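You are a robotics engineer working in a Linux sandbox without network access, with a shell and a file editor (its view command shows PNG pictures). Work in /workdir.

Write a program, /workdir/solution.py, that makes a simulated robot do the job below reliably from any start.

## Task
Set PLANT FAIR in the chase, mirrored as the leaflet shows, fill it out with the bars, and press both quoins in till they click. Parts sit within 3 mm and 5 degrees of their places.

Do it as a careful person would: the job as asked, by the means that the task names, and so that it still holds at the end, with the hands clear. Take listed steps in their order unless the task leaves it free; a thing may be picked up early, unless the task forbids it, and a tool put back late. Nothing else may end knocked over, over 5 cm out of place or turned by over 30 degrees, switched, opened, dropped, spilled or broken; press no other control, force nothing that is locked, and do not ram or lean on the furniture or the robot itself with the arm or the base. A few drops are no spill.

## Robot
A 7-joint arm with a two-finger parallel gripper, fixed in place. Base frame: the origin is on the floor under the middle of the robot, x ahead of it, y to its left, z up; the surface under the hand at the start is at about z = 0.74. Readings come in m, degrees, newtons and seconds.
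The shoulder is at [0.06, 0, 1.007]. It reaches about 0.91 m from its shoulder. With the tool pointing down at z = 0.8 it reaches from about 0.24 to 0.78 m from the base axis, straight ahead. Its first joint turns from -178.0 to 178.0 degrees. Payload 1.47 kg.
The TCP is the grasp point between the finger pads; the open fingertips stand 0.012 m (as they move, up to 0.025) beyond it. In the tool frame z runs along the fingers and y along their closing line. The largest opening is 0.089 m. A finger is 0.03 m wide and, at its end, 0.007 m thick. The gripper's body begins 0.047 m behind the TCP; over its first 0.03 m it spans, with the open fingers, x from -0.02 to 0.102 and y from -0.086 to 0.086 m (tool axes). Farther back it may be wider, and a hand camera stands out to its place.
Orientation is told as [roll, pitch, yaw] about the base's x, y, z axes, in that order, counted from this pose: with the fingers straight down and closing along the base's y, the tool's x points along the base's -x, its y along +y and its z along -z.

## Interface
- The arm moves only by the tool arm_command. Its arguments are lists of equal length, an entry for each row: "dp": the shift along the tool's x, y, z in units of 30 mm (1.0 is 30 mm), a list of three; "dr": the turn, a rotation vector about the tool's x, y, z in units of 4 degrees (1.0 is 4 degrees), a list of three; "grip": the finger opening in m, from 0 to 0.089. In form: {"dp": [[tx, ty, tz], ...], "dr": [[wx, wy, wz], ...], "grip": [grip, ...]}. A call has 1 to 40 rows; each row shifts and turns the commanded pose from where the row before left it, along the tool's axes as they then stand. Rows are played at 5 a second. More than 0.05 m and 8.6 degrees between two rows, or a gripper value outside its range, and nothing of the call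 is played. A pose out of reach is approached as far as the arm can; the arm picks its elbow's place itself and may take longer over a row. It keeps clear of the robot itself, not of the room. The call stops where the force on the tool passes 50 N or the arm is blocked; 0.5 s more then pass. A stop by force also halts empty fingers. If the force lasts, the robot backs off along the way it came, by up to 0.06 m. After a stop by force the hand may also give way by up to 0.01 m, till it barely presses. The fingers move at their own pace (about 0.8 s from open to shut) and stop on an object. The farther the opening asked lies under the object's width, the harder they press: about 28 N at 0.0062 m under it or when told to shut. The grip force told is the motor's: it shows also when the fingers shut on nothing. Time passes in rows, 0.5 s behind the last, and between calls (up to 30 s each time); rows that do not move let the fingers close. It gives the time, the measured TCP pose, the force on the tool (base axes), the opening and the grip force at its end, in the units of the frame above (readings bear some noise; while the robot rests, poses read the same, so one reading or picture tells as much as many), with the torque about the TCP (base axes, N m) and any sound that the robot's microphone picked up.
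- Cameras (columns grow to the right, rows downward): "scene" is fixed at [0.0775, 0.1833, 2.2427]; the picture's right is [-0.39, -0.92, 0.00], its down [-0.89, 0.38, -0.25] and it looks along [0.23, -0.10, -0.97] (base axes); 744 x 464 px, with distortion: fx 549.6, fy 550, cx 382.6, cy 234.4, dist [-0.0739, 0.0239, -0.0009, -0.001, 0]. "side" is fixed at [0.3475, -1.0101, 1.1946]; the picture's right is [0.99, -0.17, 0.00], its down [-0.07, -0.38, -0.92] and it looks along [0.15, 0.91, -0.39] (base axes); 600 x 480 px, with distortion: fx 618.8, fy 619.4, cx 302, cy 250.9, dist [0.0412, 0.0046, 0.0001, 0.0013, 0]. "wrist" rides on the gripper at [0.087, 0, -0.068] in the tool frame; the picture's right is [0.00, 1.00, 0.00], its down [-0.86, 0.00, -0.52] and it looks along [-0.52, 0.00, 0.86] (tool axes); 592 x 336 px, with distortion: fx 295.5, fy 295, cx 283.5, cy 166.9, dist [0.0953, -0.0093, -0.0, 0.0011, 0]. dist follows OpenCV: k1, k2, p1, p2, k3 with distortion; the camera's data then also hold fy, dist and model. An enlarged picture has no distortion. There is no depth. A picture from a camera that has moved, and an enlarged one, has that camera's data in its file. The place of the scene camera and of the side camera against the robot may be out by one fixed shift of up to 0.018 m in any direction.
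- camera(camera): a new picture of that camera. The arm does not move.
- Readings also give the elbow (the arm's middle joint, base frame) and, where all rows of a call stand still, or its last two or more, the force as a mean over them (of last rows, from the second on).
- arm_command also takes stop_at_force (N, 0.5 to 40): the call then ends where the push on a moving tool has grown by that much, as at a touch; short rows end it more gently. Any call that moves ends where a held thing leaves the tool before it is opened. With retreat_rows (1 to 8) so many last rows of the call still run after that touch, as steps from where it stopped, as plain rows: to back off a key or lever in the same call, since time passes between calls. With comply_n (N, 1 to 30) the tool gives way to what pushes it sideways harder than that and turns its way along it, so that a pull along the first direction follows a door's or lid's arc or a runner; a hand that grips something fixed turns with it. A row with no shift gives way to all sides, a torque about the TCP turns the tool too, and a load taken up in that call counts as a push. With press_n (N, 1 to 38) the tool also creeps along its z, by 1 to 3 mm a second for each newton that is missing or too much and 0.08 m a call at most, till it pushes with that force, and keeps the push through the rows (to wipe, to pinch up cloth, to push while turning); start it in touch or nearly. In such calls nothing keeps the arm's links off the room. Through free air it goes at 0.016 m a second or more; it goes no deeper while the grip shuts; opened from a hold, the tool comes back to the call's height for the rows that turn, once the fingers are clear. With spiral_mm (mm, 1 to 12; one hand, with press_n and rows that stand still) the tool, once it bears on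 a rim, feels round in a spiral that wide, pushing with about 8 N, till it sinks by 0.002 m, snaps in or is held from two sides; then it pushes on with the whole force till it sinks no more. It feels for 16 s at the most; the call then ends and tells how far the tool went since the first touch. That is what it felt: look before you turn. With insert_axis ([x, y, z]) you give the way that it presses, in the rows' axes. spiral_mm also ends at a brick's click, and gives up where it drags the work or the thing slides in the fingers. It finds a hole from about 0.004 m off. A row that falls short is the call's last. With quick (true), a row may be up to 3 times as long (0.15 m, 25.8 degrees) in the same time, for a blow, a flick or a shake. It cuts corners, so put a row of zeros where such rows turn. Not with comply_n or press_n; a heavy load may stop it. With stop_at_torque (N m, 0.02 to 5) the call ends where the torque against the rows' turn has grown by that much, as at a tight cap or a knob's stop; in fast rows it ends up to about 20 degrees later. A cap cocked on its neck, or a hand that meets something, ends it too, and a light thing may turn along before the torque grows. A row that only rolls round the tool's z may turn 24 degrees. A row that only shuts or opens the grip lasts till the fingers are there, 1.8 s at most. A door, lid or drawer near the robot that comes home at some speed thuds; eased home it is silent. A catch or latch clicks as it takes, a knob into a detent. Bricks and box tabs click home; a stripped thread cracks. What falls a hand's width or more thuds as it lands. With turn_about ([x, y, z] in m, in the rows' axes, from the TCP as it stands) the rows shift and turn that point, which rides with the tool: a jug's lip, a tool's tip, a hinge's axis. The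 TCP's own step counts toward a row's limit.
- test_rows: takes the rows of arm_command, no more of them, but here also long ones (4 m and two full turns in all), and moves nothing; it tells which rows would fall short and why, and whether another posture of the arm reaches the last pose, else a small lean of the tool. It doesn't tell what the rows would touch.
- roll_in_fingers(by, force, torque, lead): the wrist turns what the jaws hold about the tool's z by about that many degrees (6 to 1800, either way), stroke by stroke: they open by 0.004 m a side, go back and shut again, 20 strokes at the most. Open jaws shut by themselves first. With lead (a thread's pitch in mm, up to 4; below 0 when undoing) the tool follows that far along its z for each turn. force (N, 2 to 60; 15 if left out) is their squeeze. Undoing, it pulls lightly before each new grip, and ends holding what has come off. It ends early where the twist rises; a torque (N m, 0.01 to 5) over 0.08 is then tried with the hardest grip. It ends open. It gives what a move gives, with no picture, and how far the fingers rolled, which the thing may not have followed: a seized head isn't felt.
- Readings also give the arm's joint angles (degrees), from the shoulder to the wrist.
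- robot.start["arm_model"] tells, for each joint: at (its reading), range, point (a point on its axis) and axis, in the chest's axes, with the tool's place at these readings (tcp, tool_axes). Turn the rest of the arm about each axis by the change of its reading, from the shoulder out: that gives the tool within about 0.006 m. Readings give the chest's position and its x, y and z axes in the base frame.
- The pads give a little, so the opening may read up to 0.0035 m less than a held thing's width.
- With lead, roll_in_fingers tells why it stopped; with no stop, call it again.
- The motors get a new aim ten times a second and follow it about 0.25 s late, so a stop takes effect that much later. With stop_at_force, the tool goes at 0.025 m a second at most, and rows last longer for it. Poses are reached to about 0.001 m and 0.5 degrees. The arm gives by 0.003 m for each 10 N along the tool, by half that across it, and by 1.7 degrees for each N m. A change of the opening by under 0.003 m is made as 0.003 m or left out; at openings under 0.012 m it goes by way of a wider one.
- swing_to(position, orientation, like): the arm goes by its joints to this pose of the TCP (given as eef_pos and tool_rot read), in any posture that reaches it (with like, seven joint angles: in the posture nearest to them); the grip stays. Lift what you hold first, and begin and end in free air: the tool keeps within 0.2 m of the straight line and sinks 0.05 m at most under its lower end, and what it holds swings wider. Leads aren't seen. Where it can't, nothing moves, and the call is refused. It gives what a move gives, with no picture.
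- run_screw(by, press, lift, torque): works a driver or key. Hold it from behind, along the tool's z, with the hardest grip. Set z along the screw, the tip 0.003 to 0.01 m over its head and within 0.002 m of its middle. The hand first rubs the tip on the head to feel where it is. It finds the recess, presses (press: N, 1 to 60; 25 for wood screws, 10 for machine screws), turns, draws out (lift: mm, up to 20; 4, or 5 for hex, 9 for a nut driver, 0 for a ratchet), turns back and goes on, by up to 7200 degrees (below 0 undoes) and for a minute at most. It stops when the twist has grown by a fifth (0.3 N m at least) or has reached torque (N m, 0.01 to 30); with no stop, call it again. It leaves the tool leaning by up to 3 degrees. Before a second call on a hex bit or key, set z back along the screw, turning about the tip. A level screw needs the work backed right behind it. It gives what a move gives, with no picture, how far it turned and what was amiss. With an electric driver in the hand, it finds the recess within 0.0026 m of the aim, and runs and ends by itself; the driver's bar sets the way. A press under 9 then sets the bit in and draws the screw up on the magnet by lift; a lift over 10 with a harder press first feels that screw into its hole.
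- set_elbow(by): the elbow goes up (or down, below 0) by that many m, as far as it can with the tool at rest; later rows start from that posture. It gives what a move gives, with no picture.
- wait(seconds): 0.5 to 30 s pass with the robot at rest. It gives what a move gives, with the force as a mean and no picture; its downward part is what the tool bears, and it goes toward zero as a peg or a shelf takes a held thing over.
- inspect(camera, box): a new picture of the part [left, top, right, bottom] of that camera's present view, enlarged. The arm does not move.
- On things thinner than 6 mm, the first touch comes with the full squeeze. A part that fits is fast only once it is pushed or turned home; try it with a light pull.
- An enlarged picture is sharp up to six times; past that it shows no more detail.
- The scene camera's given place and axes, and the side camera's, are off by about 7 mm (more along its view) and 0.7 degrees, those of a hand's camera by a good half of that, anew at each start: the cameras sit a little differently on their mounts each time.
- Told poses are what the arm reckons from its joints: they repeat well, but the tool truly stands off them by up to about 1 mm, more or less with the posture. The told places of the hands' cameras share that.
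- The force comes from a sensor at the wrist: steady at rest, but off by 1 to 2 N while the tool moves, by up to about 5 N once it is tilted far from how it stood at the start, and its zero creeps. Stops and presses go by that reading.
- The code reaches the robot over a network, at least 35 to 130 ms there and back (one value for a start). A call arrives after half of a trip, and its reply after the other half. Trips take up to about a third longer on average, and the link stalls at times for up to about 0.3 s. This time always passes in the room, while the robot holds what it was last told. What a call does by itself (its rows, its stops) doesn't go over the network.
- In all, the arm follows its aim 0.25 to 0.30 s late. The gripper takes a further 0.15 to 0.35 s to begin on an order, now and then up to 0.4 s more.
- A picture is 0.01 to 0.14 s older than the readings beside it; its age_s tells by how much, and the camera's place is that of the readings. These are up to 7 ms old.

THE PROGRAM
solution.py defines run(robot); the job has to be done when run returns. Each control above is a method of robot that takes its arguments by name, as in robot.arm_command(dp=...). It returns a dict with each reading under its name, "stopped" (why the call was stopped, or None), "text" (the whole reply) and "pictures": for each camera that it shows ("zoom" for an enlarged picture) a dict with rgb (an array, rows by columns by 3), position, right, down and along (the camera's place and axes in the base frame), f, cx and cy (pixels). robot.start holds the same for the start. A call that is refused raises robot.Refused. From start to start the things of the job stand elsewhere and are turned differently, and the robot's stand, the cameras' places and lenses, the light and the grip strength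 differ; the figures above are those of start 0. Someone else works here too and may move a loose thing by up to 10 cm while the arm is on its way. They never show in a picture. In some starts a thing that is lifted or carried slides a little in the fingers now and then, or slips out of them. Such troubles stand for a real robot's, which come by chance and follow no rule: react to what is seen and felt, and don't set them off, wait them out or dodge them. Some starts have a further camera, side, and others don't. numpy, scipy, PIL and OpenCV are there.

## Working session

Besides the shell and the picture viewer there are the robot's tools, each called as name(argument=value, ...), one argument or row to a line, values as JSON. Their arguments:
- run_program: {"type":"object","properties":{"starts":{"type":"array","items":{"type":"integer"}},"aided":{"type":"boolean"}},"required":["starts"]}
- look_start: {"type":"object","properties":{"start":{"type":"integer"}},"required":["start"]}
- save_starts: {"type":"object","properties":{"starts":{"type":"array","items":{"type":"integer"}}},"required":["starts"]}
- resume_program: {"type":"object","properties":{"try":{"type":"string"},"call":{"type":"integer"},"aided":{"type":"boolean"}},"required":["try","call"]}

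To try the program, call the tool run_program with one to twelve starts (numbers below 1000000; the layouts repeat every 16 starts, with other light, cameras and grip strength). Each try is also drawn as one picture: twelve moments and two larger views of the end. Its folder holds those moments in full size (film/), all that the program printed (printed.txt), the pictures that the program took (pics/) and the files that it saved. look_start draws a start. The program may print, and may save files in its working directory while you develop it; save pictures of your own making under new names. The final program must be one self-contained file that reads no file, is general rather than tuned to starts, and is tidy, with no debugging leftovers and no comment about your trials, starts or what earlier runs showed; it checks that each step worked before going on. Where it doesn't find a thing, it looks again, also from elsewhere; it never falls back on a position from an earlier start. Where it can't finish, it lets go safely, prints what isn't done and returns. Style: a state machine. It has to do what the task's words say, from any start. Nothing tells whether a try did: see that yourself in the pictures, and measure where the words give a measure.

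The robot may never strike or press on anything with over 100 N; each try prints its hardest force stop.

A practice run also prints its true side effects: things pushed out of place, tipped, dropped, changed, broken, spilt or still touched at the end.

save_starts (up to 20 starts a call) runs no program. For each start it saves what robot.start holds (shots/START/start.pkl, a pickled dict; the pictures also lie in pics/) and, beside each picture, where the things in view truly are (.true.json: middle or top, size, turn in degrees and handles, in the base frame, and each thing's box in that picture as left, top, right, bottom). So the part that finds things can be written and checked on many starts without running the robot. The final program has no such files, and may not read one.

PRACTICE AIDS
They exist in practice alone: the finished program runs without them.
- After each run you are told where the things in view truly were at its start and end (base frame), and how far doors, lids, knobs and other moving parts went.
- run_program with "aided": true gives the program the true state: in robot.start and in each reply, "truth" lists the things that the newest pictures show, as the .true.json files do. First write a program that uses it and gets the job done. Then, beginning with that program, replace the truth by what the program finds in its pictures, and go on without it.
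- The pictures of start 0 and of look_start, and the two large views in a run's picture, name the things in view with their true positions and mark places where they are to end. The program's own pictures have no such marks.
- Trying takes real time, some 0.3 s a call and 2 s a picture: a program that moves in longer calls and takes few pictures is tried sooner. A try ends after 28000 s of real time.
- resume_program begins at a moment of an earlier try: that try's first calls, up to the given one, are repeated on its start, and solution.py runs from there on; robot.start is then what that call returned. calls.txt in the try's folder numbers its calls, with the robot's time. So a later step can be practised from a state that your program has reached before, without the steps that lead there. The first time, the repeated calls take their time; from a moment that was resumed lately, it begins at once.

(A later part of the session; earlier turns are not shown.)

```bash
cd /workdir && cat src/c_vision.py
```

```text
# ------------------------------------------------------------------------------------ vision

class View:
    """One picture of the wrist camera; mount corrects the camera's told pose."""

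    def __init__(self, picture, mount):
        self.rgb = picture['rgb'].astype(np.float32)
        self.focal, self.centre = picture['f'], np.array([picture['cx'], picture['cy']])
        self.told = frame(1000 * np.array(picture['position']))
        self.told[:3, :3] = Rotation.from_matrix(
            np.column_stack([picture['right'], picture['down'], picture['along']])).as_matrix()
        self.pose = self.told @ mount
        smooth = 130 * np.log(cv2.GaussianBlur(self.rgb, (0, 0), 0.7) + 15)
        self.slopes = [cv2.Sobel(smooth, -1, dx, 1 - dx, scale=1 / 8) for dx in (1, 0)]

    def project(self, points):
        seen = apply(inverse(self.pose), points)
        return self.centre + self.focal * seen[..., :2] / np.maximum(seen[..., 2:], 1)

    def shows(self, pixels, margin=2):
        return np.all((pixels >= margin) & (pixels < np.array(self.rgb.shape[1::-1]) - 1 - margin), axis=-1)

    def silhouette(self, parts):
        drawn = np.zeros(self.rgb.shape[:2], np.uint8)
        for part in parts:
            for each in part.shape.boxes:
                pixels = self.project(apply(part.pose, corners(*each)))
                if self.shows(pixels, -150).all():
                    cv2.fillConvexPoly(drawn, cv2.convexHull(np.rint(16 * pixels).astype(np.int32)), 1, shift=4)
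        return drawn

    def edge_profiles(self, pixels, normals, steps):
        """How surely an edge crosses each normal at each of these steps along it."""
        at = pixels[:, None] + normals[:, None] * steps[:, None]
        slope = sum(sample(self.slopes[k], at, cv2.INTER_CUBIC) * normals[:, k, None, None] for k in (0, 1))
        strength = np.linalg.norm(slope, axis=-1)
        peak = (strength > np.roll(strength, 1, 1)) & (strength >= np.roll(strength, -1, 1)) & self.shows(at)
        peak[:, [0, -1]] = False
        return (peak * strength ** 2 / (strength ** 2 + 6.0 ** 2)).astype(np.float32)


def sample(image, pixels, how=cv2.INTER_LINEAR):
    return cv2.remap(image, pixels.astype(np.float32), None, how, borderMode=cv2.BORDER_REPLICATE)


def facing(view, shape, pose):
    """The edge samples that are turned to the camera, not hidden, and lie in its picture."""
    edges = shape.edges
    sight = apply(inverse(pose), view.pose[:3, 3]) - edges[:, 0]
    sight /= np.linalg.norm(sight, axis=1, keepdims=True)
    shown = np.einsum('nkd,nd->nk', edges[:, 2:], sight).max(axis=1) > 0.1
    for low, high in shape.boxes[:shape.solid]:
        enters, leaves = np.sort([(side - edges[:, 0]) / sight for side in (low + 0.1, high - 0.1)], axis=0)
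        shown &= leaves.min(axis=1) < np.maximum(enters.max(axis=1), 0)
    return edges[shown & view.shows(view.project(apply(pose, edges[:, 0])), 4)]


def across_edges(view, edges, pose):
    """Where these edge samples lie in the picture, and their normals there."""
    pixels = view.project(apply(pose, edges[:, 0]))
    normals = (view.project(apply(pose, edges[:, 0] + edges[:, 1])) - pixels) @ [[0, 1], [-1, 0]]
    return pixels, normals / np.linalg.norm(normals, axis=1, keepdims=True)


def edge_support(views, shape, pose):
    """The directions of the model's edge samples that face the cameras, and how surely the pictures show each."""
    directions, support = [np.zeros((0, 3))], [np.zeros(0)]
    for view in views:
        seen = facing(view, shape, pose)
        if len(seen):
            near = max(1.5, 0.9 * view.focal / np.linalg.norm(view.pose[:3, 3] - pose[:3, 3]))
            directions.append(seen[:, 1])
            support.append(view.edge_profiles(*across_edges(view, seen, pose), np.linspace(-near, near, 13)).max(axis=1))
    return np.concatenate(directions), np.concatenate(support)


def agreement(views, shape, pose):
    """The share of a model's lengthwise or of its crosswise edges that the pictures show, whichever is less."""
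    directions, support = edge_support(views, shape, pose)
    groups = [np.abs(directions[:, axis]) > 0.7 for axis in (0, 1)]
    return min(support[group].mean() if group.sum() >= 4 else 0.0 for group in groups)


def evidence(views, part):
    return np.sum(edge_support(views, part.shape, part.pose)[1] - 0.6) / 50


def fit_edges(views, shape, pose, spread):
    """Moves a model within about spread (shift and turn, in its own axes) onto the pictures' edges.

    Returns the pose and the share of the model's edges that the pictures show there.
    """
    random = np.random.default_rng(0)
    spread = np.array(spread, float)
    pitch, score = 0.25, 0.0
    for scale in (1, 0.3, 0.1):
        marks = [(view, seen[:, 0], *across_edges(view, seen, pose))
                 for view in views for seen in [facing(view, shape, pose)] if len(seen) >= 20]
        if not marks:
            return pose, 0.0
        gains = np.array([edge_misses(marks, shifted(pose, shape, step)) for step in 0.01 * scale * np.diag(spread)]) / 0.01
        half = int((2.5 * np.linalg.norm(gains, axis=0).max() + 4) / pitch)
        peaks = np.concatenate([view.edge_profiles(pixels, normals, pitch * np.arange(-half, half + 1))
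                                for view, _, pixels, normals in marks])
        mean, scatter = np.zeros(6), np.eye(6)
        for _ in range(8):
            tries = random.multivariate_normal(mean, scatter, 1500 if scale == 1 else 400)
            offsets = tries @ gains
            blur = max(0.7, 0.2 * offsets.std(axis=0).mean()) / pitch
            support = np.minimum(cv2.GaussianBlur(peaks, (0, 1), blur) * blur * np.sqrt(2 * np.pi), 1)
            columns = np.clip(np.rint(offsets / pitch).astype(int) + half, 0, 2 * half)
            scores = support[np.arange(len(peaks)), columns].mean(axis=1)
            best = np.argsort(scores - 0.002 * scale * np.sum(tries ** 2, axis=1))[-30:]
            mean, scatter, score = tries[best].mean(axis=0), 1.5 * np.cov(tries[best].T), scores[best].mean()
        pose = shifted(pose, shape, mean * scale * spread)
    return pose, score


def as_seen(view, shape, pose):
    """The shape with just those edge samples that this view shows, each moved onto its edge in the picture."""
    edges, steps = facing(view, shape, pose), np.linspace(-3.5, 3.5, 29)
    pixels, normals = across_edges(view, edges, pose)
    peaks, seen = view.edge_profiles(pixels, normals, steps), inverse(view.pose) @ pose
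    shifts = steps[peaks.argmax(axis=1)] * apply(seen, edges[:, 0])[:, 2] / view.focal
    edges[:, 0] += shifts[:, None] * normals @ seen[:2, :3]
    return replace(shape, edges=edges[peaks.max(axis=1) > 0.4], solid=0)


def shifted(pose, shape, step):
    """The pose after a shift and a turn about the shape's middle."""
    return pose @ frame(shape.middle + step[:3], step[3:]) @ frame(-shape.middle)


def edge_misses(marks, pose):
    """How far, at this pose, each edge sample lies beside the pixel that marks it."""
    return np.concatenate([np.sum((view.project(apply(pose, points)) - pixels) * normals, axis=1)
                           for view, points, pixels, normals in marks])


def resect(views, chase, spread):
    """The camera's seat on the hand and the chase's pose that agree best with these views; None if one fails."""
    marks = []
    for view in views:
        pose, score = fit_edges([view], CHASE, chase, spread)
        say('  resect', score)
        if score < 0.5:
            return None
        seen = facing(view, CHASE, pose)
        marks.append((view, seen[:, 0], *across_edges(view, seen, pose)))

    def poses(x):
        return frame(x[:3], x[3:6]), chase @ flat(x[6], x[7], 0, x[8])

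    def misses(x):
        mount, pose = poses(x)
        for view in views:
            view.pose = view.told @ mount
        return edge_misses(marks, pose)
    x = least_squares(misses, np.zeros(9)).x
    say('cal', x[:6], poses(x)[1][:3, 3], yaw_of(poses(x)[1]), np.std(misses(x)))
    return poses(x)


@dataclass(eq=False)
class Part:
    shape: Shape
    pose: np.ndarray

    def footprint(self, margin=0.0):
        (x0, y0, _), (x1, y1, _) = self.shape.extent + [[-margin], [margin]]
        return apply(self.pose, np.c_[rectangle(x0, x1, y0, y1), np.full(4, self.shape.middle[2])])

    def area(self, margin):
        """Points all over the footprint."""
        corner, along, _, across = self.footprint(margin)
        shares = np.linspace(0, 1, 30)[:, None, None]
        return corner + shares * (along - corner) + shares.swapaxes(0, 1) * (across - corner)

    def middle(self):
        return apply(self.pose, self.shape.middle)

    def top(self):
        return apply(self.pose, corners(*self.shape.extent))[:, 2].max()

    def bottom(self):
        return apply(self.pose, corners(*self.shape.extent))[:, 2].min()

    def lean(self):
        return np.degrees(np.arccos(min(self.pose[2, 2], 1)))

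    def level(self):
        return self.top() - self.bottom() < self.shape.extent[1, 2] + 3.5

    def covers(self, points, margin):
        """Which of these points lie in it or under it."""
        local, (low, high) = apply(inverse(self.pose), points), self.shape.extent
        return np.all(local < high + margin, axis=1) & np.all(local[:, :2] > low[:2] - margin, axis=1)

    def distance(self, point):
        return np.linalg.norm(self.pose[:2, 3] - point[:2])

    def turn_to(self, pose):
        return wrap(yaw_of(pose) - yaw_of(self.pose), 180 if self.shape.two_way else 360)


# Maps of the table have one cell for each square millimetre; rows run along x, columns along y.
MAP_CORNER, MAP_SIZE = np.array([150, -750]), (900, 1500)


def paint(image, polygon, value):
    cells = (np.asarray(polygon)[:, :2] - MAP_CORNER)[:, ::-1]
    cv2.fillPoly(image, [np.rint(cells * 16).astype(np.int32)], value, shift=4)


def under(image, points):
    cells = np.clip(np.rint(points[..., :2] - MAP_CORNER).astype(int), 0, np.array(MAP_SIZE) - 1)
    return image[cells[..., 0], cells[..., 1]]


def relief(fixtures, parts, table):
    """A map of how high the fixtures and these parts stand over the table."""
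    heights = np.zeros_like(fixtures)
    for part in sorted(parts, key=Part.top):
        paint(heights, part.footprint(), part.top() - table)
    return np.maximum(heights, fixtures)


def morph(mask, operation, size):
    return cv2.morphologyEx(mask.astype(np.uint8), operation, cv2.getStructuringElement(cv2.MORPH_ELLIPSE, (size, size)))


def patches(mask, least):
    """The middle, length, width and yaw of each patch in a map."""
    for contour in cv2.findContours(mask.astype(np.uint8), cv2.RETR_EXTERNAL, cv2.CHAIN_APPROX_SIMPLE)[0]:
        if cv2.contourArea(contour) >= least:
            middle, (a, b), yaw = cv2.minAreaRect(contour[:, 0, ::-1] + MAP_CORNER.astype(np.int32))
            yield (np.array(middle), a, b, yaw) if a >= b else (np.array(middle), b, a, yaw + 90)


def tint_of(rgb):
    return np.log((rgb[..., ::2] + 4) / (rgb[..., 1:2] + 4))


def colour_masks(rgb, grey):
    """Sorts pixels by colour; grey is the tint that this camera gives to a grey thing."""
    red, blue = np.moveaxis(tint_of(rgb) - grey, -1, 0)
    depth, hue = np.hypot(red, blue), np.degrees(np.arctan2(-blue, red))
    table = (red < -0.045) & (red + blue < -0.11)
    return {'table': table, 'metal': ~table & (depth < 0.1), 'red': (depth > 0.2) & (np.abs(hue) < 30),
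            'wood': (depth > 0.12) & (hue >= 30) & (hue < 70), 'brass': (depth > 0.2) & (hue >= 70) & (hue < 105)}


def silhouette_match(view, part, grey):
    """How well the part's silhouette agrees with what hides the table there."""
    drawn = view.silhouette([part])
    near = morph(drawn, cv2.MORPH_DILATE, 17) > 0
    hidden = ~colour_masks(cv2.blur(view.rgb, (3, 3))[near], grey)['table']
    return np.sum(hidden & drawn[near]) / max(np.sum(hidden | drawn[near]), 1)


def identify(view, shapes, pose, spread, grey):
    """Which of these shapes lies at about this pose, either way round, and how."""
    fits = [Part(shape, fit_edges([view], shape, pose @ flat(0, 0, 0, turn), spread)[0])
            for shape in shapes for turn in ((0,) if shape.two_way else (0, 180))]
    return max(fits, key=lambda part: evidence([view], part) + 3 * silhouette_match(view, part, grey))


def type_template(name):
    """Where the top of a block shows wood, with a rim of 2 mm around it."""
    fine, size = 4, np.array([TYPE_LENGTH, TYPE_WIDTHS[name]]) + 4
    image = np.zeros(size * fine, np.float32)
    image[2 * fine:-2 * fine, 2 * fine:-2 * fine] = 1
    cv2.fillPoly(image, [np.rint((outline * (-1, 1) + size[::-1] / 2) * fine - 0.5).astype(np.int32)
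                         for outline in GLYPHS[name]], 0)
    return cv2.GaussianBlur(cv2.resize(image, tuple(size[::-1]), interpolation=cv2.INTER_AREA), (0, 0), 0.7)


TEMPLATES = {name: type_template(name) for name in GLYPHS}


def read_type(warmth, around):
    """For each letter: how well it matches in a picture of red less blue that is centred on around, and where."""
    for name, template in TEMPLATES.items():
        match = cv2.matchTemplate(warmth, template, cv2.TM_CCOEFF_NORMED)
        cell = np.unravel_index(match.argmax(), match.shape)
        yield match[cell], Part(SHAPES[name], around @ flat(*(cell - (np.array(match.shape) - 1) / 2)))


def square(half, z=0.0):
    steps = np.arange(-half, half + 1.0)
    return np.stack(np.meshgrid(steps, steps, z, indexing='ij'), axis=-1)[:, :, 0]


class Survey:
    """The table as these views show it from above, at the height of the parts' tops."""

    def __init__(self, views, table, grey=None):
        self.views, self.table = views, table
        cells = np.moveaxis(np.indices(MAP_SIZE, np.float32), 0, -1) + MAP_CORNER
        points = np.dstack([cells, np.full(MAP_SIZE, table + TYPE_BODY)])
        self.rgb = np.zeros(MAP_SIZE + (3,), np.float32)
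        nearest, layers = np.full(MAP_SIZE, np.inf), []
        for view in views:
            pixels = view.project(points)
            seen, rgb = view.shows(pixels), sample(view.rgb, pixels)
            distance = np.where(seen, np.linalg.norm(cells - view.pose[:2, 3], axis=-1), np.inf)
            self.rgb[distance < nearest] = rgb[distance < nearest]
            nearest = np.minimum(nearest, distance)
            layers.append((seen, cv2.blur(rgb, (3, 3))[seen]))
        self.seen = np.isfinite(nearest)
        self.grey = np.median(tint_of(self.rgb[self.seen]), axis=0) + 0.12 if grey is None else grey
        covered = self.seen.copy()
        for seen, rgb in layers:
            covered[seen] &= ~colour_masks(rgb, self.grey)['table']
        self.covered = morph(morph(covered, cv2.MORPH_CLOSE, 3), cv2.MORPH_OPEN, 5)

    def find_chase(self):
        """Roughly where the chase is, or None."""
        depth = cv2.distanceTransform(morph(self.covered, cv2.MORPH_CLOSE, 7), cv2.DIST_L2, 5)
        for middle, length, width, yaw in patches(depth > 60, 4000):
            if abs(length + 120 - np.ptp(PLATE[:, 1])) < 30 and abs(width + 120 - np.ptp(PLATE[:, 0])) < 30:
                return flat(*middle, self.table + BED_HIGH, wrap(yaw + 90, 180))
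        return None

    def best_view(self, part):
        def rank(view):
            whole = view.shows(view.project(apply(part.pose, corners(*part.shape.extent))), 6).mean()
            return whole, -part.distance(view.pose[:, 3])
        return max(self.views, key=rank)

    def find_parts(self, chase):
        """The parts that lie on the table."""
        free = self.covered.copy()
        for outline in (PLATE, CLAMPS):
            paint(free, apply(chase, np.c_[outline + 3 * np.sign(outline), np.zeros(4)]), 0)
        core = cv2.distanceTransform(free, cv2.DIST_L2, 5) > 40
        free &= cv2.distanceTransform(np.uint8(~core), cv2.DIST_L2, 5) > 43
        masks = colour_masks(cv2.blur(self.rgb, (3, 3)), self.grey)
        parts = []
        for find in (self.find_bars, self.find_type, self.find_bars):
            for part in find(masks, free):
                parts.append(part)
                paint(free, part.footprint(4), 0)
        return parts

    def find_bars(self, masks, free):
        parts = []
        for colour in ('wood', 'metal', 'red', 'brass'):
            mask = morph(morph(masks[colour] & free, cv2.MORPH_CLOSE, 3), cv2.MORPH_OPEN, 7)
            for middle, length, width, yaw in patches(mask, 400):
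                pose = flat(*middle, self.table, yaw)
                shapes = [shape for name in SHAPES if name not in GLYPHS for shape in RESTING[name]
                          if shape.colour == colour and abs(shape.size[0] + 3 - length) < 13 and width < 45]
                if shapes:
                    view = self.best_view(Part(shapes[0], pose))
                    part = identify(view, shapes, pose, (3, 3, 0, 0, 0, 2), self.grey)
                    if edge_support([view], part.shape, part.pose)[1].mean() > 0.62:
                        parts.append(part)
        return parts

    def find_type(self, masks, free):
        warmth = self.rgb[..., ::2] @ np.float32(np.exp(-self.grey) * (1, -1))
        matches = []
        for middle, length, _, _ in patches(morph(masks['wood'] & free, cv2.MORPH_CLOSE, 15) & free, 250):
            for yaw in range(0, 360, 5):
                around = flat(*middle, self.table, yaw)
                cells = apply(around, square(max(length // 2 + 8, 30)))[..., :2] - MAP_CORNER
                matches += read_type(sample(warmth, cells[..., ::-1]), around)
        tried, fits, parts = [], [], []
        for match, part in sorted(matches, key=lambda found: -found[0]):
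            rivals = [other for other in tried if other.distance(part.pose[:, 3]) < 15]
            if match > 0.55 and len(rivals) < 4 and not any(
                    other.shape is part.shape and abs(other.turn_to(part.pose)) < 25 for other in rivals):
                tried.append(part)
                pose, score = fit_edges([self.best_view(part)], part.shape, part.pose, (1, 1, 0, 0, 0, 2))
                fits.append((match + score, Part(part.shape, pose)))
        for score, part in sorted(fits, key=lambda fit: -fit[0]):
            if score > 1.3 and all(other.distance(part.pose[:, 3]) > 15 for other in parts):
                parts.append(part)
                DEBUG.append((part.shape.name,round(float(score),2),round(float(max([m for m,p in fits if p.distance(part.pose[:,3])<15 and p is not part],default=0)),2)))
        return parts

    def fixtures(self, chase, parts):
        """A map of how high the chase and the large things stand over the table, and the small things left over."""
        rest = self.covered.copy()
        for outline in [apply(chase, np.c_[o + 8 * np.sign(o), np.zeros(4)]) for o in (PLATE, CLAMPS)] + \
                [part.footprint(12) for part in parts]:
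            paint(rest, outline, 0)
        rest = morph(rest, cv2.MORPH_OPEN, 7)
        heights, oddments = np.where(self.seen, 0, 40).astype(np.float32), []
        light = self.rgb.mean(axis=-1)
        count, labels, stats, _ = cv2.connectedComponentsWithStats(rest)
        for k in range(1, count):
            thing, area = labels == k, stats[k, cv2.CC_STAT_AREA]
            if area < 5500:
                oddments += [Part(oddment(length, width), flat(*middle, self.table, yaw))
                             for middle, length, width, yaw in patches(thing, 0)]
            elif area > 15000 and np.median(light[thing]) > 0.9 * np.median(light[self.seen]):
                ramp = cv2.dilate(LEAFLET_SLOPE * np.cumsum(thing, axis=0, dtype=np.float32), np.ones((1, 81)))
                heights = np.where(np.maximum.accumulate(thing, axis=0), ramp + 10, heights)
            else:
                heights[thing] = np.maximum(heights[thing], 40)
        for outline, height in ((PLATE, BED_HIGH), (CLAMPS, BED_HIGH + WALL_HIGH),
                                (OUTSIDE, BED_HIGH + WALL_HIGH), (OPENING, BED_HIGH)):
            paint(heights, apply(chase, np.c_[outline, np.zeros(len(outline))]), height)
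        return heights, oddments


def changes(view, earlier, chase):
    """Where a view of the chase differs by more than a shadow from one that was taken from the same place."""
    plane = apply(chase, np.c_[PLATE, np.full(4, WALL_HIGH)])
    warp = cv2.getPerspectiveTransform(np.float32(earlier.project(plane)), np.float32(view.project(plane)))
    before = cv2.warpPerspective(earlier.rgb, warp, view.rgb.shape[1::-1], borderMode=cv2.BORDER_REPLICATE)
    now, before = (np.dstack([tint_of(rgb), np.log(rgb.mean(axis=-1) + 15)])
                   for rgb in (cv2.blur(view.rgb, (3, 3)), cv2.blur(before, (3, 3))))
    before += np.median(now - before, axis=(0, 1))
    return np.any((now > cv2.dilate(before, None) + (0.1, 0.1, 0.08))
                  | (now < cv2.erode(before, None) - (0.1, 0.1, 0.4)), axis=-1)


def additions(view, known, colour, grey):
    """Where a view shows what these known things don't explain, if a part of this colour is among them."""
    alike, others = (morph(view.silhouette([part for part in known if (part.shape.colour == colour) == same]),
                           cv2.MORPH_DILATE, 5) > 0 for same in (True, False))
    return ~alike & (~others | colour_masks(cv2.blur(view.rgb, (3, 3)), grey)[colour])


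def likelihood(view, new, colour, grey):
    """From -1 to 1: how well each pixel suits a part of this colour that wasn't there before."""
    masks = colour_masks(cv2.blur(view.rgb, (3, 3)), grey)
    both = morph(morph(new & masks[colour], cv2.MORPH_OPEN, 2), cv2.MORPH_CLOSE, 13) > 0
    cue = np.select([masks['table'], both, new, masks[colour]], [-1, 1, 0.3, -0.1], -0.5)
    return np.pad(cv2.GaussianBlur(np.float32(cue[1:-1, 1:-1]), (0, 0), 1), 1)


def leeway(shape, shift, turn, level):
    """A spread for fits, with less turn about the short axes of a long part; a level part keeps its height."""
    turns = turn * np.minimum(1, 55 / np.maximum(np.roll(shape.size, 1), np.roll(shape.size, 2)))
    return np.r_[shift * np.ones(3), turns] * ((1, 1, 0, 0, 0, 1) if level else 1)


def fit_silhouette(views, cues, shape, pose, spread):
    """Moves a shape's body till it covers the most of these likelihoods; returns that area and the pose."""
    points, normals = [], []
    for axis, side in itertools.product(range(3), (-0.5, 0.5)):
        counts = np.where(np.arange(3) == axis, 1, np.clip(shape.size // 4, 4, 14)).astype(int)
        shares = (np.array(list(np.ndindex(*counts))) + 0.5) / counts - 0.5 + side * np.eye(3)[axis]
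        points.append(shares * shape.size)
        normals += [2 * side * np.eye(3)[axis] * np.prod(shape.size) / shape.size[axis] / len(shares)] * len(shares)
    points, normals = np.concatenate(points), np.array(normals)
    centred, random = pose @ frame(shape.middle), np.random.default_rng(0)
    mean, scatter = np.zeros(6), np.eye(6)
    for _ in range(10):
        tries = random.multivariate_normal(mean, scatter, 250)
        turns = centred[:3, :3] @ Rotation.from_rotvec(tries[:, 3:] * spread[3:], degrees=True).as_matrix()
        middles = apply(centred, tries[:, :3] * spread[:3])
        areas = -2 * np.sum(tries ** 2, axis=1)
        for view, cue in zip(views, cues):
            sight = view.pose[:3, 3] - middles
            shown = np.einsum('nij,ni->nj', turns, sight / np.linalg.norm(sight, axis=1, keepdims=True)) @ normals.T
            pixels = view.project(points @ turns.swapaxes(1, 2) + middles[:, None])
            areas += np.sum(np.maximum(shown, 0) * sample(cue, pixels), axis=1) / len(views)
        best = np.argsort(areas)[-25:]
        mean, scatter = tries[best].mean(axis=0), 1.5 * np.cov(tries[best].T)
    return areas[best].mean(), shifted(pose, shape, mean * spread)


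def lump(views, cues, near):
    """The middle and the yaw of the likeliest lump near a point of the table that all views show, or None."""
    steps = np.arange(-135, 136, 3)
    cells = near + np.stack(np.meshgrid(steps, steps, np.arange(4, 50, 5), indexing='ij'), axis=-1)
    filled = np.min([sample(cue, view.project(cells.reshape(len(steps), -1, 3))) for view, cue in zip(views, cues)], axis=0)
    filled = np.maximum(filled, 0).reshape(cells.shape[:3]) ** 2
    count, labels = cv2.connectedComponents(morph(morph(filled.sum(axis=-1) > 1, cv2.MORPH_OPEN, 2), cv2.MORPH_CLOSE, 5))
    if count < 2:
        return None
    nearness = np.exp(-np.sum((cells - near) ** 2, axis=-1) / (2 * 70 ** 2))
    weights = max((filled * (labels == k)[..., None] for k in range(1, count)), key=lambda w: np.sum(w * nearness)).ravel()
    points = cells.reshape(-1, 3)
    return (np.average(points, axis=0, weights=weights),
            angle_of(np.linalg.eigh(np.cov(points[:, :2].T, aweights=weights))[1][:, 1]))


def polished(views, part, level):
    """The best of the fits that start near the best one so far."""
    random, shape = np.random.default_rng(0), part.shape
    for scale in np.linspace(2, 0.5, 8 if level else 24):
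        spread = scale * leeway(shape, 1.2 + shape.size / 70, 5, level)
        start = shifted(part.pose, shape, spread * random.normal(size=6))
        part = max(part, Part(shape, fit_edges(views, shape, start, spread)[0]), key=lambda fit: evidence(views, fit))
    return part


def settled(views, part, ground, table):
    """The part set level on what lies under it, if it was seen about so."""
    floor = table + under(ground, part.area(-3)).max()
    if not part.level() or abs(part.pose[2, 3] - floor) > 4:
        return part
    pose = flat(*part.pose[:2, 3], floor, yaw_of(part.pose))
    return Part(part.shape, fit_edges(views, part.shape, pose, leeway(part.shape, 0.7, 1, level=True))[0])


def locate(views, cues, name, near, ground):
    """How the part of this name lies near a point of the table, level on the ground or not; None if it isn't seen."""
    found = lump(views, cues, near)
    if found is None:
        return None
    (middle, yaw), fits = found, []
    for level, enough in ((True, 0.85), (False, 0.7)):
        rough = []
        for shape in RESTING[name]:
            foot = near[2] + under(ground, middle) if level else middle[2] - shape.middle[2]
            for turn in range(0, 180 if shape.two_way else 360, 45 if name in GLYPHS else 180):
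                start = flat(*middle[:2], foot, yaw + turn)
                area, pose = fit_silhouette(views, cues, shape, start, leeway(shape, 3 + shape.size / 10, 15, level))
                if not any(other is shape and np.linalg.norm(turn_of(inverse(known) @ pose)) < 5 for _, known, other in rough):
                    rough.append((area, pose, shape))
        most = max(max(area for area, _, _ in rough), 200)

        def rank(fit):
            return evidence(views, fit[0]) + 3 * fit[1] / max(most, 1200) + 0.3 * fit[2] - fit[0].lean() / 100
        finer = [(Part(shape, fit_edges(views, shape, pose, leeway(shape, 2, 5, level))[0]), area, level)
                 for area, pose, shape in rough if area > 0.75 * most]
        fits += [(polished(views, part, level), area, level) for part, area, _ in sorted(finer, key=rank)[-3:]]
        if fits:
            part = max(fits, key=rank)[0]
            support = edge_support(views, part.shape, part.pose)[1]
            say('  locate', level, [(str(f[0].shape.upright), round(float(rank(f)), 2), round(f[1]), round(f[0].lean())) for f in sorted(fits, key=rank)[:-4:-1]], support.mean())
            if support.sum() > enough * len(support):
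                return settled(views, part, ground, near[2])
    return None
```

```bash
cd /workdir && cat src/d_arm.py src/e_plan.py
```

```text
# --------------------------------------------------------------------------------------- arm

SHOULDER = np.array([60.0, 0.0, 1007.0])
ARM_LENGTH, WRIST_BACK, WRIST_ASIDE = 648.8, 246.8, 76.0
OPEN, FINGER_WIDE = 89.0, 30.0
FINGER_BACK = ((6.6, 0), (6.6, 8), (13.2, 8.3), (13.2, 16), (14, 24), (16, 28), (26, 42))    # (thick, from the tip)
LENS = np.array([87.0, 0.0, -68.0])
FAR_BOX, HELD_BOX = [104, 0, 464, 204], [28, 0, 556, 300]       # ahead of the fingers; with them
SIGHT = 21.0        # the middle of FAR_BOX lies this far off the fingers' direction
INNER = (380, 580)  # between these distances from the shoulder the hand can turn freely
HIGH = 950.0        # and at this height it is well over the parts
CARRY = 42.0        # a carried part's foot keeps this far over the table
DOWN = np.diag([1.0, -1.0, -1.0, 1.0])


class Setback(Exception):
    """A step hasn't worked, and the table has to be looked at again."""


def fingertips(opening):
    """How far the fingers reach beyond the TCP."""
    return np.interp(opening, (0, 12, 20, 30, 45, 60, 75, 89), (24.3, 25.3, 25.2, 25.0, 23.7, 21.2, 17.3, 12.3))


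def hand(position, yaw, tilt=0.0):
    """The TCP's pose with the camera toward yaw, and the fingers leaning that way by tilt."""
    return flat(*position, yaw) @ frame(turn=(0, -tilt, 0)) @ DOWN


def raised(pose, by):
    return flat(0, 0, by) @ pose


def drawn_back(pose):
    """Back along the fingers, till they are over the parts."""
    return pose @ frame((0, 0, 32 / pose[2, 2]))


def around_shoulder(radius, bearing, z):
    return SHOULDER * (1, 1, 0) + radius * heading(bearing) + z * UP


def to_polar(pose):
    """Radius, bearing and height of the TCP; the hand's twist against the arm; its lean outward and sideways."""
    offset = pose[:2, 3] - SHOULDER[:2]
    local = flat(0, 0, 0, -angle_of(offset)) @ pose
    lean = np.degrees(np.arccos(np.clip(-local[2, 2], -1, 1))) * heading(angle_of(local[:2, 2]))
    twist = yaw_of(frame(turn=np.cross(UP, lean)) @ local)
    return np.array([np.linalg.norm(offset), angle_of(offset), pose[2, 3], twist, *lean[:2]])


def from_polar(radius, bearing, z, twist, outward, sideways):
    return (flat(*around_shoulder(radius, bearing, z), bearing) @ frame(turn=(sideways, -outward, 0))
            @ flat(0, 0, 0, twist) @ DOWN)


def reachable(pose, spare=4.0):
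    wrist = apply(pose, (0, 0, -WRIST_BACK)) - SHOULDER
    along = wrist @ pose[:3, 2]
    stretch = np.hypot(along, np.sqrt(wrist @ wrist - along ** 2) - WRIST_ASIDE)
    twist, lean = abs(to_polar(pose)[3]), np.linalg.norm(to_polar(pose)[4:])
    return stretch < ARM_LENGTH - spare and np.linalg.norm(wrist[:2]) > 240 and twist < 165 - 0.7 * lean


def way(start, goal, pace, eased=True):
    """Poses from start to goal that go around the shoulder, at most pace apart."""
    a, b = to_polar(start), to_polar(goal)
    change = b - a
    length = np.linalg.norm(change[:3] * (1, np.radians(max(a[0], b[0])), 1))
    turn = abs(change[1] + change[3]) + np.linalg.norm(change[4:]) + np.radians(abs(change[1])) * np.linalg.norm(b[4:])
    count = int(np.ceil(max(length / pace, turn / 8.2) * (1.25 if eased else 1)))
    shares = np.arange(1, count + 1) / max(count, 1)
    if eased:
        shares -= 0.25 * np.sin(2 * np.pi * shares) / (2 * np.pi)
    return [from_polar(*(a + share * change)) for share in shares]


def viewpoint(point, pose, distance):
    """The pose, turned like this one, from which the camera has this point in the middle of FAR_BOX."""
    sight = LENS + distance * np.array([-np.sin(np.radians(SIGHT)), 0, np.cos(np.radians(SIGHT))])
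    return frame(point - apply(pose, sight)) @ pose


class Arm:
    def __init__(self, robot):
        self.robot = robot
        self.opening = OPEN
        self.mount = np.eye(4)
        self.note(robot.start)

    def note(self, reply):
        self.reply = reply
        self.pose = frame(1000 * np.array(reply['eef_pos']))
        self.pose[:3, :3] = Rotation.from_euler('xyz', reply['tool_rot'], degrees=True).as_matrix() * (-1, 1, -1)
        self.aim = self.pose
        self.width = 1000 * reply['gripper_width']

    def swing(self, pose):
        """Goes there by the joints, into the posture with the elbow up."""
        angles = Rotation.from_matrix(pose[:3, :3] * (-1, 1, -1)).as_euler('xyz', degrees=True)
        _, bearing, _, twist, _, _ = to_polar(pose).tolist()
        self.note(self.robot.swing_to(position=(pose[:3, 3] / 1000).tolist(), orientation=angles.tolist(),
                                      like=[bearing, 0, 0, 110, 0, 55, -twist]))
        if self.reply['stopped']:
            raise Setback(self.reply['stopped'])

    def play(self, poses, rest=0, **options):
        """Goes through these poses, one for each row; tells whether it got to the last.

        The arm ends each move a little off its aim, so over short moves the aim is taken as a running mean.
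        """
        poses = [self.aim] + poses
        steps = [inverse(a) @ b for a, b in zip(poses, poses[1:])] + [np.eye(4)] * rest
        for first in range(0, len(steps), 40):
            rows = steps[first:first + 40]
            self.note(self.robot.arm_command(dp=[(row[:3, 3] / 30).tolist() for row in rows],
                                             dr=[(turn_of(row) / 4).tolist() for row in rows],
                                             grip=[self.opening / 1000] * len(rows), **options))
            if 'left the tool' in (self.reply['stopped'] or ''):
                raise Setback('a part has slipped out of the fingers')
            if self.reply['stopped'] or any('out of reach' in key for key in self.reply):
                return False
        miss = inverse(poses[-1]) @ self.pose
        if sum(np.linalg.norm(step[:3, 3]) for step in steps) < 60 and np.linalg.norm(miss[:3, 3]) < 2.5:
            self.aim = poses[-1] @ frame(0.4 * miss[:3, 3], 0.4 * turn_of(miss)) if len(poses) > 1 else poses[0]
        return True

    def move(self, *goals, pace=48, rest=0):
        """Goes through free air."""
        poses = [self.aim]
        for goal in goals:
            poses += way(poses[-1], goal, pace)
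        if not self.play(poses[1:], rest):
            raise Setback(self.reply['stopped'] or 'a pose is out of reach')

    def travel(self, goal):
        """Takes the empty hand there; it turns and sweeps round only high up and well short of the leaflet."""
        start, end = (from_polar(np.clip(radius, *INNER), bearing, max(z, HIGH), twist, 0, 0)
                      for radius, bearing, z, twist, _, _ in map(to_polar, (self.pose, goal)))
        self.move(start)
        self.swing(end)
        self.move(goal, rest=2)

    def feel(self, goal, force=4.0, pace=4.0, rest=0):
        """Goes slowly till it touches something; tells whether the way was free."""
        return self.play(way(self.aim, goal, pace, eased=False), rest, stop_at_force=force)

    def grip(self, opening):
        self.opening = float(np.clip(opening, 0, OPEN))
        self.play([], rest=5)

    def look(self, box=FAR_BOX):
        return View(self.robot.inspect(camera='wrist', box=box)['pictures']['zoom'], self.mount)


# ---------------------------------------------------------------------------------- planning

OVER_BARS, OVER_TYPE = BAR_HIGH + 1.3, TYPE_HIGH + 1


@dataclass(eq=False)
class Slot:
    """A part's place in the chase, and how it gets there."""
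    name: str
    place: np.ndarray       # in the chase's frame
    pack: tuple             # it is put this far to the head and the left of there, so that the last parts go in
    tips: float             # the fingertips' height over the part's foot in the grip
    floor: float            # the height over the bed that they keep, to clear the neighbours
    entry: tuple = (0, 0)   # the part is let down this far short of its goal,
    sill: float = 0         # goes sideways with its foot at least this high,
    drop: tuple = (0, 0)    # and is let go this far short of its goal, to be pushed the rest of the way
    part: Part = None       # what sits there
    locked: bool = False
    tries: list = field(default_factory=list)       # what has been done toward it so far

    def holds(self, part, chase):
        """Whether this part sits here as it should; at first it also has to leave room for those to come."""
        place = chase @ self.place
        offset = (inverse(chase) @ part.pose - self.place)[:2, 3]
        roomy = offset.min() > -1.5 or 'quoin' in self.name or 'nudge' in self.tries
        return (part.shape.upright is None and roomy and np.linalg.norm(offset) < 2.3 and abs(part.turn_to(place)) < 3.5
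                and part.top() < place[2, 3] + part.shape.extent[1, 2] + 2.8)

    def done(self):
        return self.part is not None and (self.locked or 'quoin' not in self.name)


def forme():
    """The places in the leaflet's order."""
    def row(x, names):
        edges = 67 - np.cumsum([0] + [TYPE_WIDTHS[name] for name in names])
        return [Slot(name, flat(x, y), (0.9, 0.7), 12, OVER_BARS, (-2, -2))
                for name, y in zip(names, (edges[1:] + edges[:-1]) / 2)]
    return [Slot('long metal bar', flat(57, 0, 0, 90), (0.85, 0), 3, 0, (-19, 0), drop=(-19, 0)),
            Slot('short metal bar', flat(-12.5, 79.5), (-0.2, 0.8), 3, 0, (0, -19), drop=(0, -19)),
            *row(23.5, 'TNALP'),
            Slot('reglet', flat(-4, -4, 0, 90), (0.9, 0.6), 3, 0, (-19, -2), drop=(-19, 0)),
            *row(-31.5, ['flower', *'RIAF', 'flower']),
            Slot('long wooden bar', flat(-61, -4, 0, 90), (0.9, 0.6), 9.5, OVER_TYPE, (-2.5, -2), 18.5),
            Slot('short wooden bar', flat(-12.5, -83.5), (0.2, 0.7), 9.5, OVER_TYPE, (0, -2.5), 18.5),
            Slot('long quoin', flat(-78.3, 0, 0, 90), (0, 0), 7, OVER_BARS),
            Slot('short quoin', flat(0, -100.8), (0, 0), 7, OVER_BARS)]


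@dataclass(eq=False)
class Grasp:
    purpose: str            # 'set', 'fetch', 'turn' or, with shut fingers on the part's top, 'nudge' or 'drag'
    part: Part
    hold: np.ndarray        # the TCP's pose in the part's frame
    width: float
    opening: float = 0.0
    shut: np.ndarray = None     # for a fetch: the hold once the fingers have squared the part up
    start: np.ndarray = None    # for a turn: the TCP's pose where it begins,
    end: np.ndarray = None      # and for a turn, a nudge or a drag where it ends

    def pose(self):
        return self.part.pose @ self.hold


@functools.lru_cache
def hand_points(opening):
    """Points on the underside of the fingers, the gripper and the wrist, in the tool's frame."""
    tip = fingertips(opening)
    points = [(x, side * (opening / 2 + share * thick), tip - back) for x in np.linspace(-15, 15, 7)
              for side in (-1, 1) for thick, back in FINGER_BACK for share in (0, 0.5, 1)]
    points += itertools.product(np.linspace(-20, 102, 11), np.linspace(-1, 1, 11) * (59 + 0.3 * opening), (-47, -77))
    points += [55 * heading(angle) + z * UP for angle in range(0, 360, 45) for z in (-100, -160, -220)]
    return np.array(points)


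def on_floor(pose, width, floor):
    """This pose, raised or lowered till the lowest corner of the fingers is at this height."""
    tips = corners((-FINGER_WIDE / 2, -width / 2, fingertips(width)), (FINGER_WIDE / 2, width / 2, fingertips(width)))
    return raised(pose, floor - apply(pose, tips)[:, 2].min())


def pinch(point, yaw, tilt, width, at):
    """The pose that has this point at[0] along the pads and at[1] up from the fingertips."""
    return hand(point, yaw, tilt) @ frame((-at[0], 0, at[1] - fingertips(width)))


def usable(pose):
    """Whether the arm reaches a grasp, the way to it, and the way up."""
    return all(map(reachable, (pose, drawn_back(pose), raised(pose, CARRY))))


class Planner:
    """Chooses grasps and free spots for a slot's part from the heights of all else on the table."""

    def __init__(self, heights, table, slot, chase):
        self.heights = cv2.dilate(heights, np.ones((4, 4)))
        self.table, self.slot, self.chase, self.place = table, slot, chase, chase @ slot.place

    def plan(self, part):
        """What to do next with this part; what has just been tried three times is passed over."""
        ways = (self.nudge, self.next_grasp, self.grasp_to_fetch, self.drag, lambda part: self.grasp_to_fetch(part, (3,)))
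        grasps = filter(None, (plan(part) for plan in ways))
        return next((grasp for grasp in grasps if self.slot.tries[-3:] != 3 * [grasp.purpose]), None)

    def clear(self, pose, opening):
        points = apply(pose, hand_points(opening))
        return np.all(points[:, 2] - self.table > under(self.heights, points) + 1.8)

    def has_room(self, part, margin):
        return not under(self.heights, part.area(margin)).any()

    def feasible(self, grasp):
        """Whether the hand gets to this grasp and can shut; sets the opening to come with."""
        pose = grasp.pose()
        if not (self.clear(pose, grasp.width) and usable(pose)):
            return False
        for opening in np.minimum(grasp.width + np.array([12, 9, 6, 18, 26, 36, 48, 62]), OPEN):
            if all(self.clear(each, opening) and not grasp.part.covers(apply(each, hand_points(opening)), 2).any()
                   for each in (pose @ frame((0, 0, -back)) for back in (0, 12, 25, 50))):
                grasp.opening = opening
                return True
        return False

    def next_grasp(self, part):
        if not part.level():
            return None
        if part.shape.upright is None:
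            return self.grasp_to_set(part)
        return self.grasp_to_turn(part) if part.shape.size[0] < 80 else self.grasp_to_roll(part)

    def grasp_to_set(self, part):
        """An upright grasp with which the part can go straight to its place."""
        shape, grasps = part.shape, []
        for side in (0, 180):
            if shape.name in GLYPHS:    # along the block, the fingers short of its left neighbour
                width, yaw, point = shape.size[0], side + 90, (0, min(0, (shape.size[1] - FINGER_WIDE) / 2 - 1.5), 0)
            else:                       # across the bar, with one end in the camera's view
                width, yaw, point = shape.size[1], side, max(0, shape.size[0] / 2 - 76) * heading(side)
            hold = on_floor(hand(point, yaw), width, self.slot.tips)
            if usable(self.place @ hold):
                grasps += [Grasp('set', Part(shape, part.pose @ flat(0, 0, 0, turn)), hold, width)
                           for turn in ((0, 180) if shape.two_way else (0,))]

        def twisting(grasp):
            here, there = to_polar(grasp.pose())[3], to_polar(self.place @ grasp.hold)[3]
            return abs(here - there) + abs(here)
        return next(filter(self.feasible, sorted(grasps, key=twisting)), None)

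    def grasp_to_fetch(self, part, depths=None):
        """Any grasp that lifts the part, the straighter and the deeper the better."""
        middle, size, options = part.shape.extent.mean(axis=0), np.ptp(part.shape.extent, axis=0), []
        top = part.shape.size[2]
        for across, side, skew, tilt in itertools.product((0, 1), (0, 180), range(-60, 61, 10), (0, 12, 22, 30, 38, 45)):
            yaw = side + 90 * (1 - across)
            lean = np.degrees(np.arccos(np.clip(-(part.pose @ hand(middle, yaw + skew, tilt))[2, 2], -1, 1)))
            for share, depth in itertools.product((0, -0.12, 0.12, -0.25, 0.25, -0.38, 0.38),
                                                  depths or (top - 3, top / 2, 5.5)):
                if size[across] < 55 and lean < 50 and (abs(share) < 0.3 or size[1 - across] > 100):
                    cost = (lean + tilt) / 60 + abs(skew) / 10 + abs(share) * (20 if part.shape.colour == 'metal' else 8)
                    options.append((cost + 8 * (1 - depth / top) ** 2, across, yaw, skew, tilt, share, top - depth))
        for _, across, yaw, skew, tilt, share, tips in sorted(options):
            point, width = middle + share * size * (across, 1 - across, 0), size[across]
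            hold, shut = (on_floor(pinch(point, yaw + turn, tilt, width, (-min(tilt / 5, 6), 6)), width, tips)
                          for turn in (skew, 0))
            grasp = Grasp('fetch', part, hold, width, shut=shut)
            if self.feasible(grasp):
                return grasp
        return None

    def grasp_to_turn(self, part):
        """A grasp by the ends that rolls a toppled block or quoin most of the way back onto its foot."""
        shape = part.shape
        axis = shape.upright / 90
        width = abs(shape.size @ axis)
        grasps = []
        for yaw in (angle_of(axis) + 90, angle_of(axis) - 90):
            tilts = (-20, 52) if np.cross(heading(yaw), UP) @ axis > 0 else (52, -20)
            holds = [on_floor(pinch(shape.middle, yaw, tilt, width, (-7, 2)), width, 1.9) for tilt in tilts]
            sunk = Part(shape, holds[1] @ inverse(holds[0])).bottom()
            end = raised(part.pose @ holds[1], max(0, -sunk))
            if usable(end) and self.clear(end, OPEN):
                grasps.append(Grasp('turn', part, holds[0], width, start=part.pose @ holds[0], end=end))
        return next(filter(self.feasible, grasps), None) if self.has_room(part, 15) else None

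    def grasp_to_roll(self, part):
        """A grasp across a bar that lies on its side, to roll it toward the robot till it is past its balance.

        The reglet has to go so far over that the lower finger needs room under it; a corner of the chase gives that.
        """
        _, width, high = part.shape.size
        roll, grasps = np.degrees(np.arctan2(width, high)) + 10, []
        for side in (0, 180):
            if high > width:
                hold = on_floor(hand((0, 0, 0), side), width, high - 8)
                rests = [part.pose] if self.has_room(part, 25) else []
            else:
                hold = on_floor(hand(36 * heading(side), side), width, 3)
                rests = [self.chase @ flat(wall * (HEAD + WALL / 2) + 3 + width / 2, end * (SIDE + WALL - 15), WALL_HIGH,
                                           90 * end - side) for wall in (-1, 1) for end in (-1, 1)]
            for rest in rests:
                sense = np.sign(rest[:2, 1] @ (SHOULDER - rest[:3, 3])[:2])
                edge = frame((0, sense * width / 2, 0))
                end = rest @ edge @ frame(turn=(-sense * roll, 0, 0)) @ inverse(edge) @ hold
                if usable(rest @ hold) and usable(end) and self.clear(end, width + 12):
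                    grasps.append(Grasp('turn', part, hold, width, start=rest @ hold, end=raised(end, -2)))
        return next(filter(self.feasible, grasps), None)

    def touch(self, purpose, part, goal):
        """Where the shut fingers can press on the part and take it to this pose."""
        part = Part(part.shape, flat(*part.middle()[:2], part.top(), yaw_of(part.pose)))
        for yaw, aside in itertools.product((0, 180, 90, 270), (0, -1, 1, -2.5, 2.5, -4, 4)):
            hold = on_floor(hand((0, aside, 0), yaw), 0, 0)
            poses = [part.pose @ hold, flat(*goal[:2, 3], part.pose[2, 3], yaw_of(goal)) @ hold]
            if all(usable(pose) and self.clear(raised(pose, 1.5), 0) for pose in poses):
                return Grasp(purpose, part, hold, 0, end=poses[1])
        return None

    def nudge(self, part):
        """Slides a part that stands on the bed near its place into it."""
        goal = self.chase @ flat(*self.slot.pack) @ self.slot.place
        turn = part.turn_to(goal)
        if (part.shape.upright is None and part.top() < goal[2, 3] + part.shape.extent[1, 2] + 2.8
                and part.distance(goal[:, 3]) < 30 and abs(turn) < 50):
            return self.touch('nudge', part, flat(*goal[:3, 3], yaw_of(part.pose) + turn))
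        return None

    def drag(self, part):
        """Slides the part to where the fingers have the most room around it."""
        def blocked(shift, margin):
            return np.mean(under(self.heights, part.area(margin) + shift) > part.bottom() - self.table + 3)
        shifts = [shift for angle in range(0, 360, 15) for shift in itertools.takewhile(
            lambda shift: blocked(shift, -3) < blocked(0, -3) + 0.01, np.arange(4, 45, 4)[:, None] * heading(angle))]
        shifts.sort(key=lambda shift: blocked(shift, 14) + np.linalg.norm(shift) / 2000)
        return next(filter(None, (self.touch('drag', part, frame(shift) @ part.pose) for shift in shifts[:20])), None)

    def spot(self, pose, shape, held, width):
        """Where the hand, now at this pose, can set the held part level on the table for its next grasp."""
        here = pose @ held
        facing = yaw_of(here) - to_polar(here)[1]
        options = sorted(itertools.product(range(400, 641, 20), range(-60, 61, 3), range(-90, 91, 30)), key=lambda option: (
            np.linalg.norm(around_shoulder(*option[:2], here[2, 3]) - here[:3, 3]) + 2 * abs(option[2])))
        for choosy, margin in ((True, 32), (True, 20), (False, 20), (False, 8)):
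            for radius, bearing, turn in options:
                part = Part(shape, flat(*around_shoulder(radius, bearing, self.table), facing + bearing + turn))
                spot = part.pose @ inverse(held)
                if (self.has_room(part, margin) and reachable(spot, 30) and self.clear(raised(spot, 3), width + 14)
                        and (not choosy or self.next_grasp(part))):
                    return spot
        return None
```

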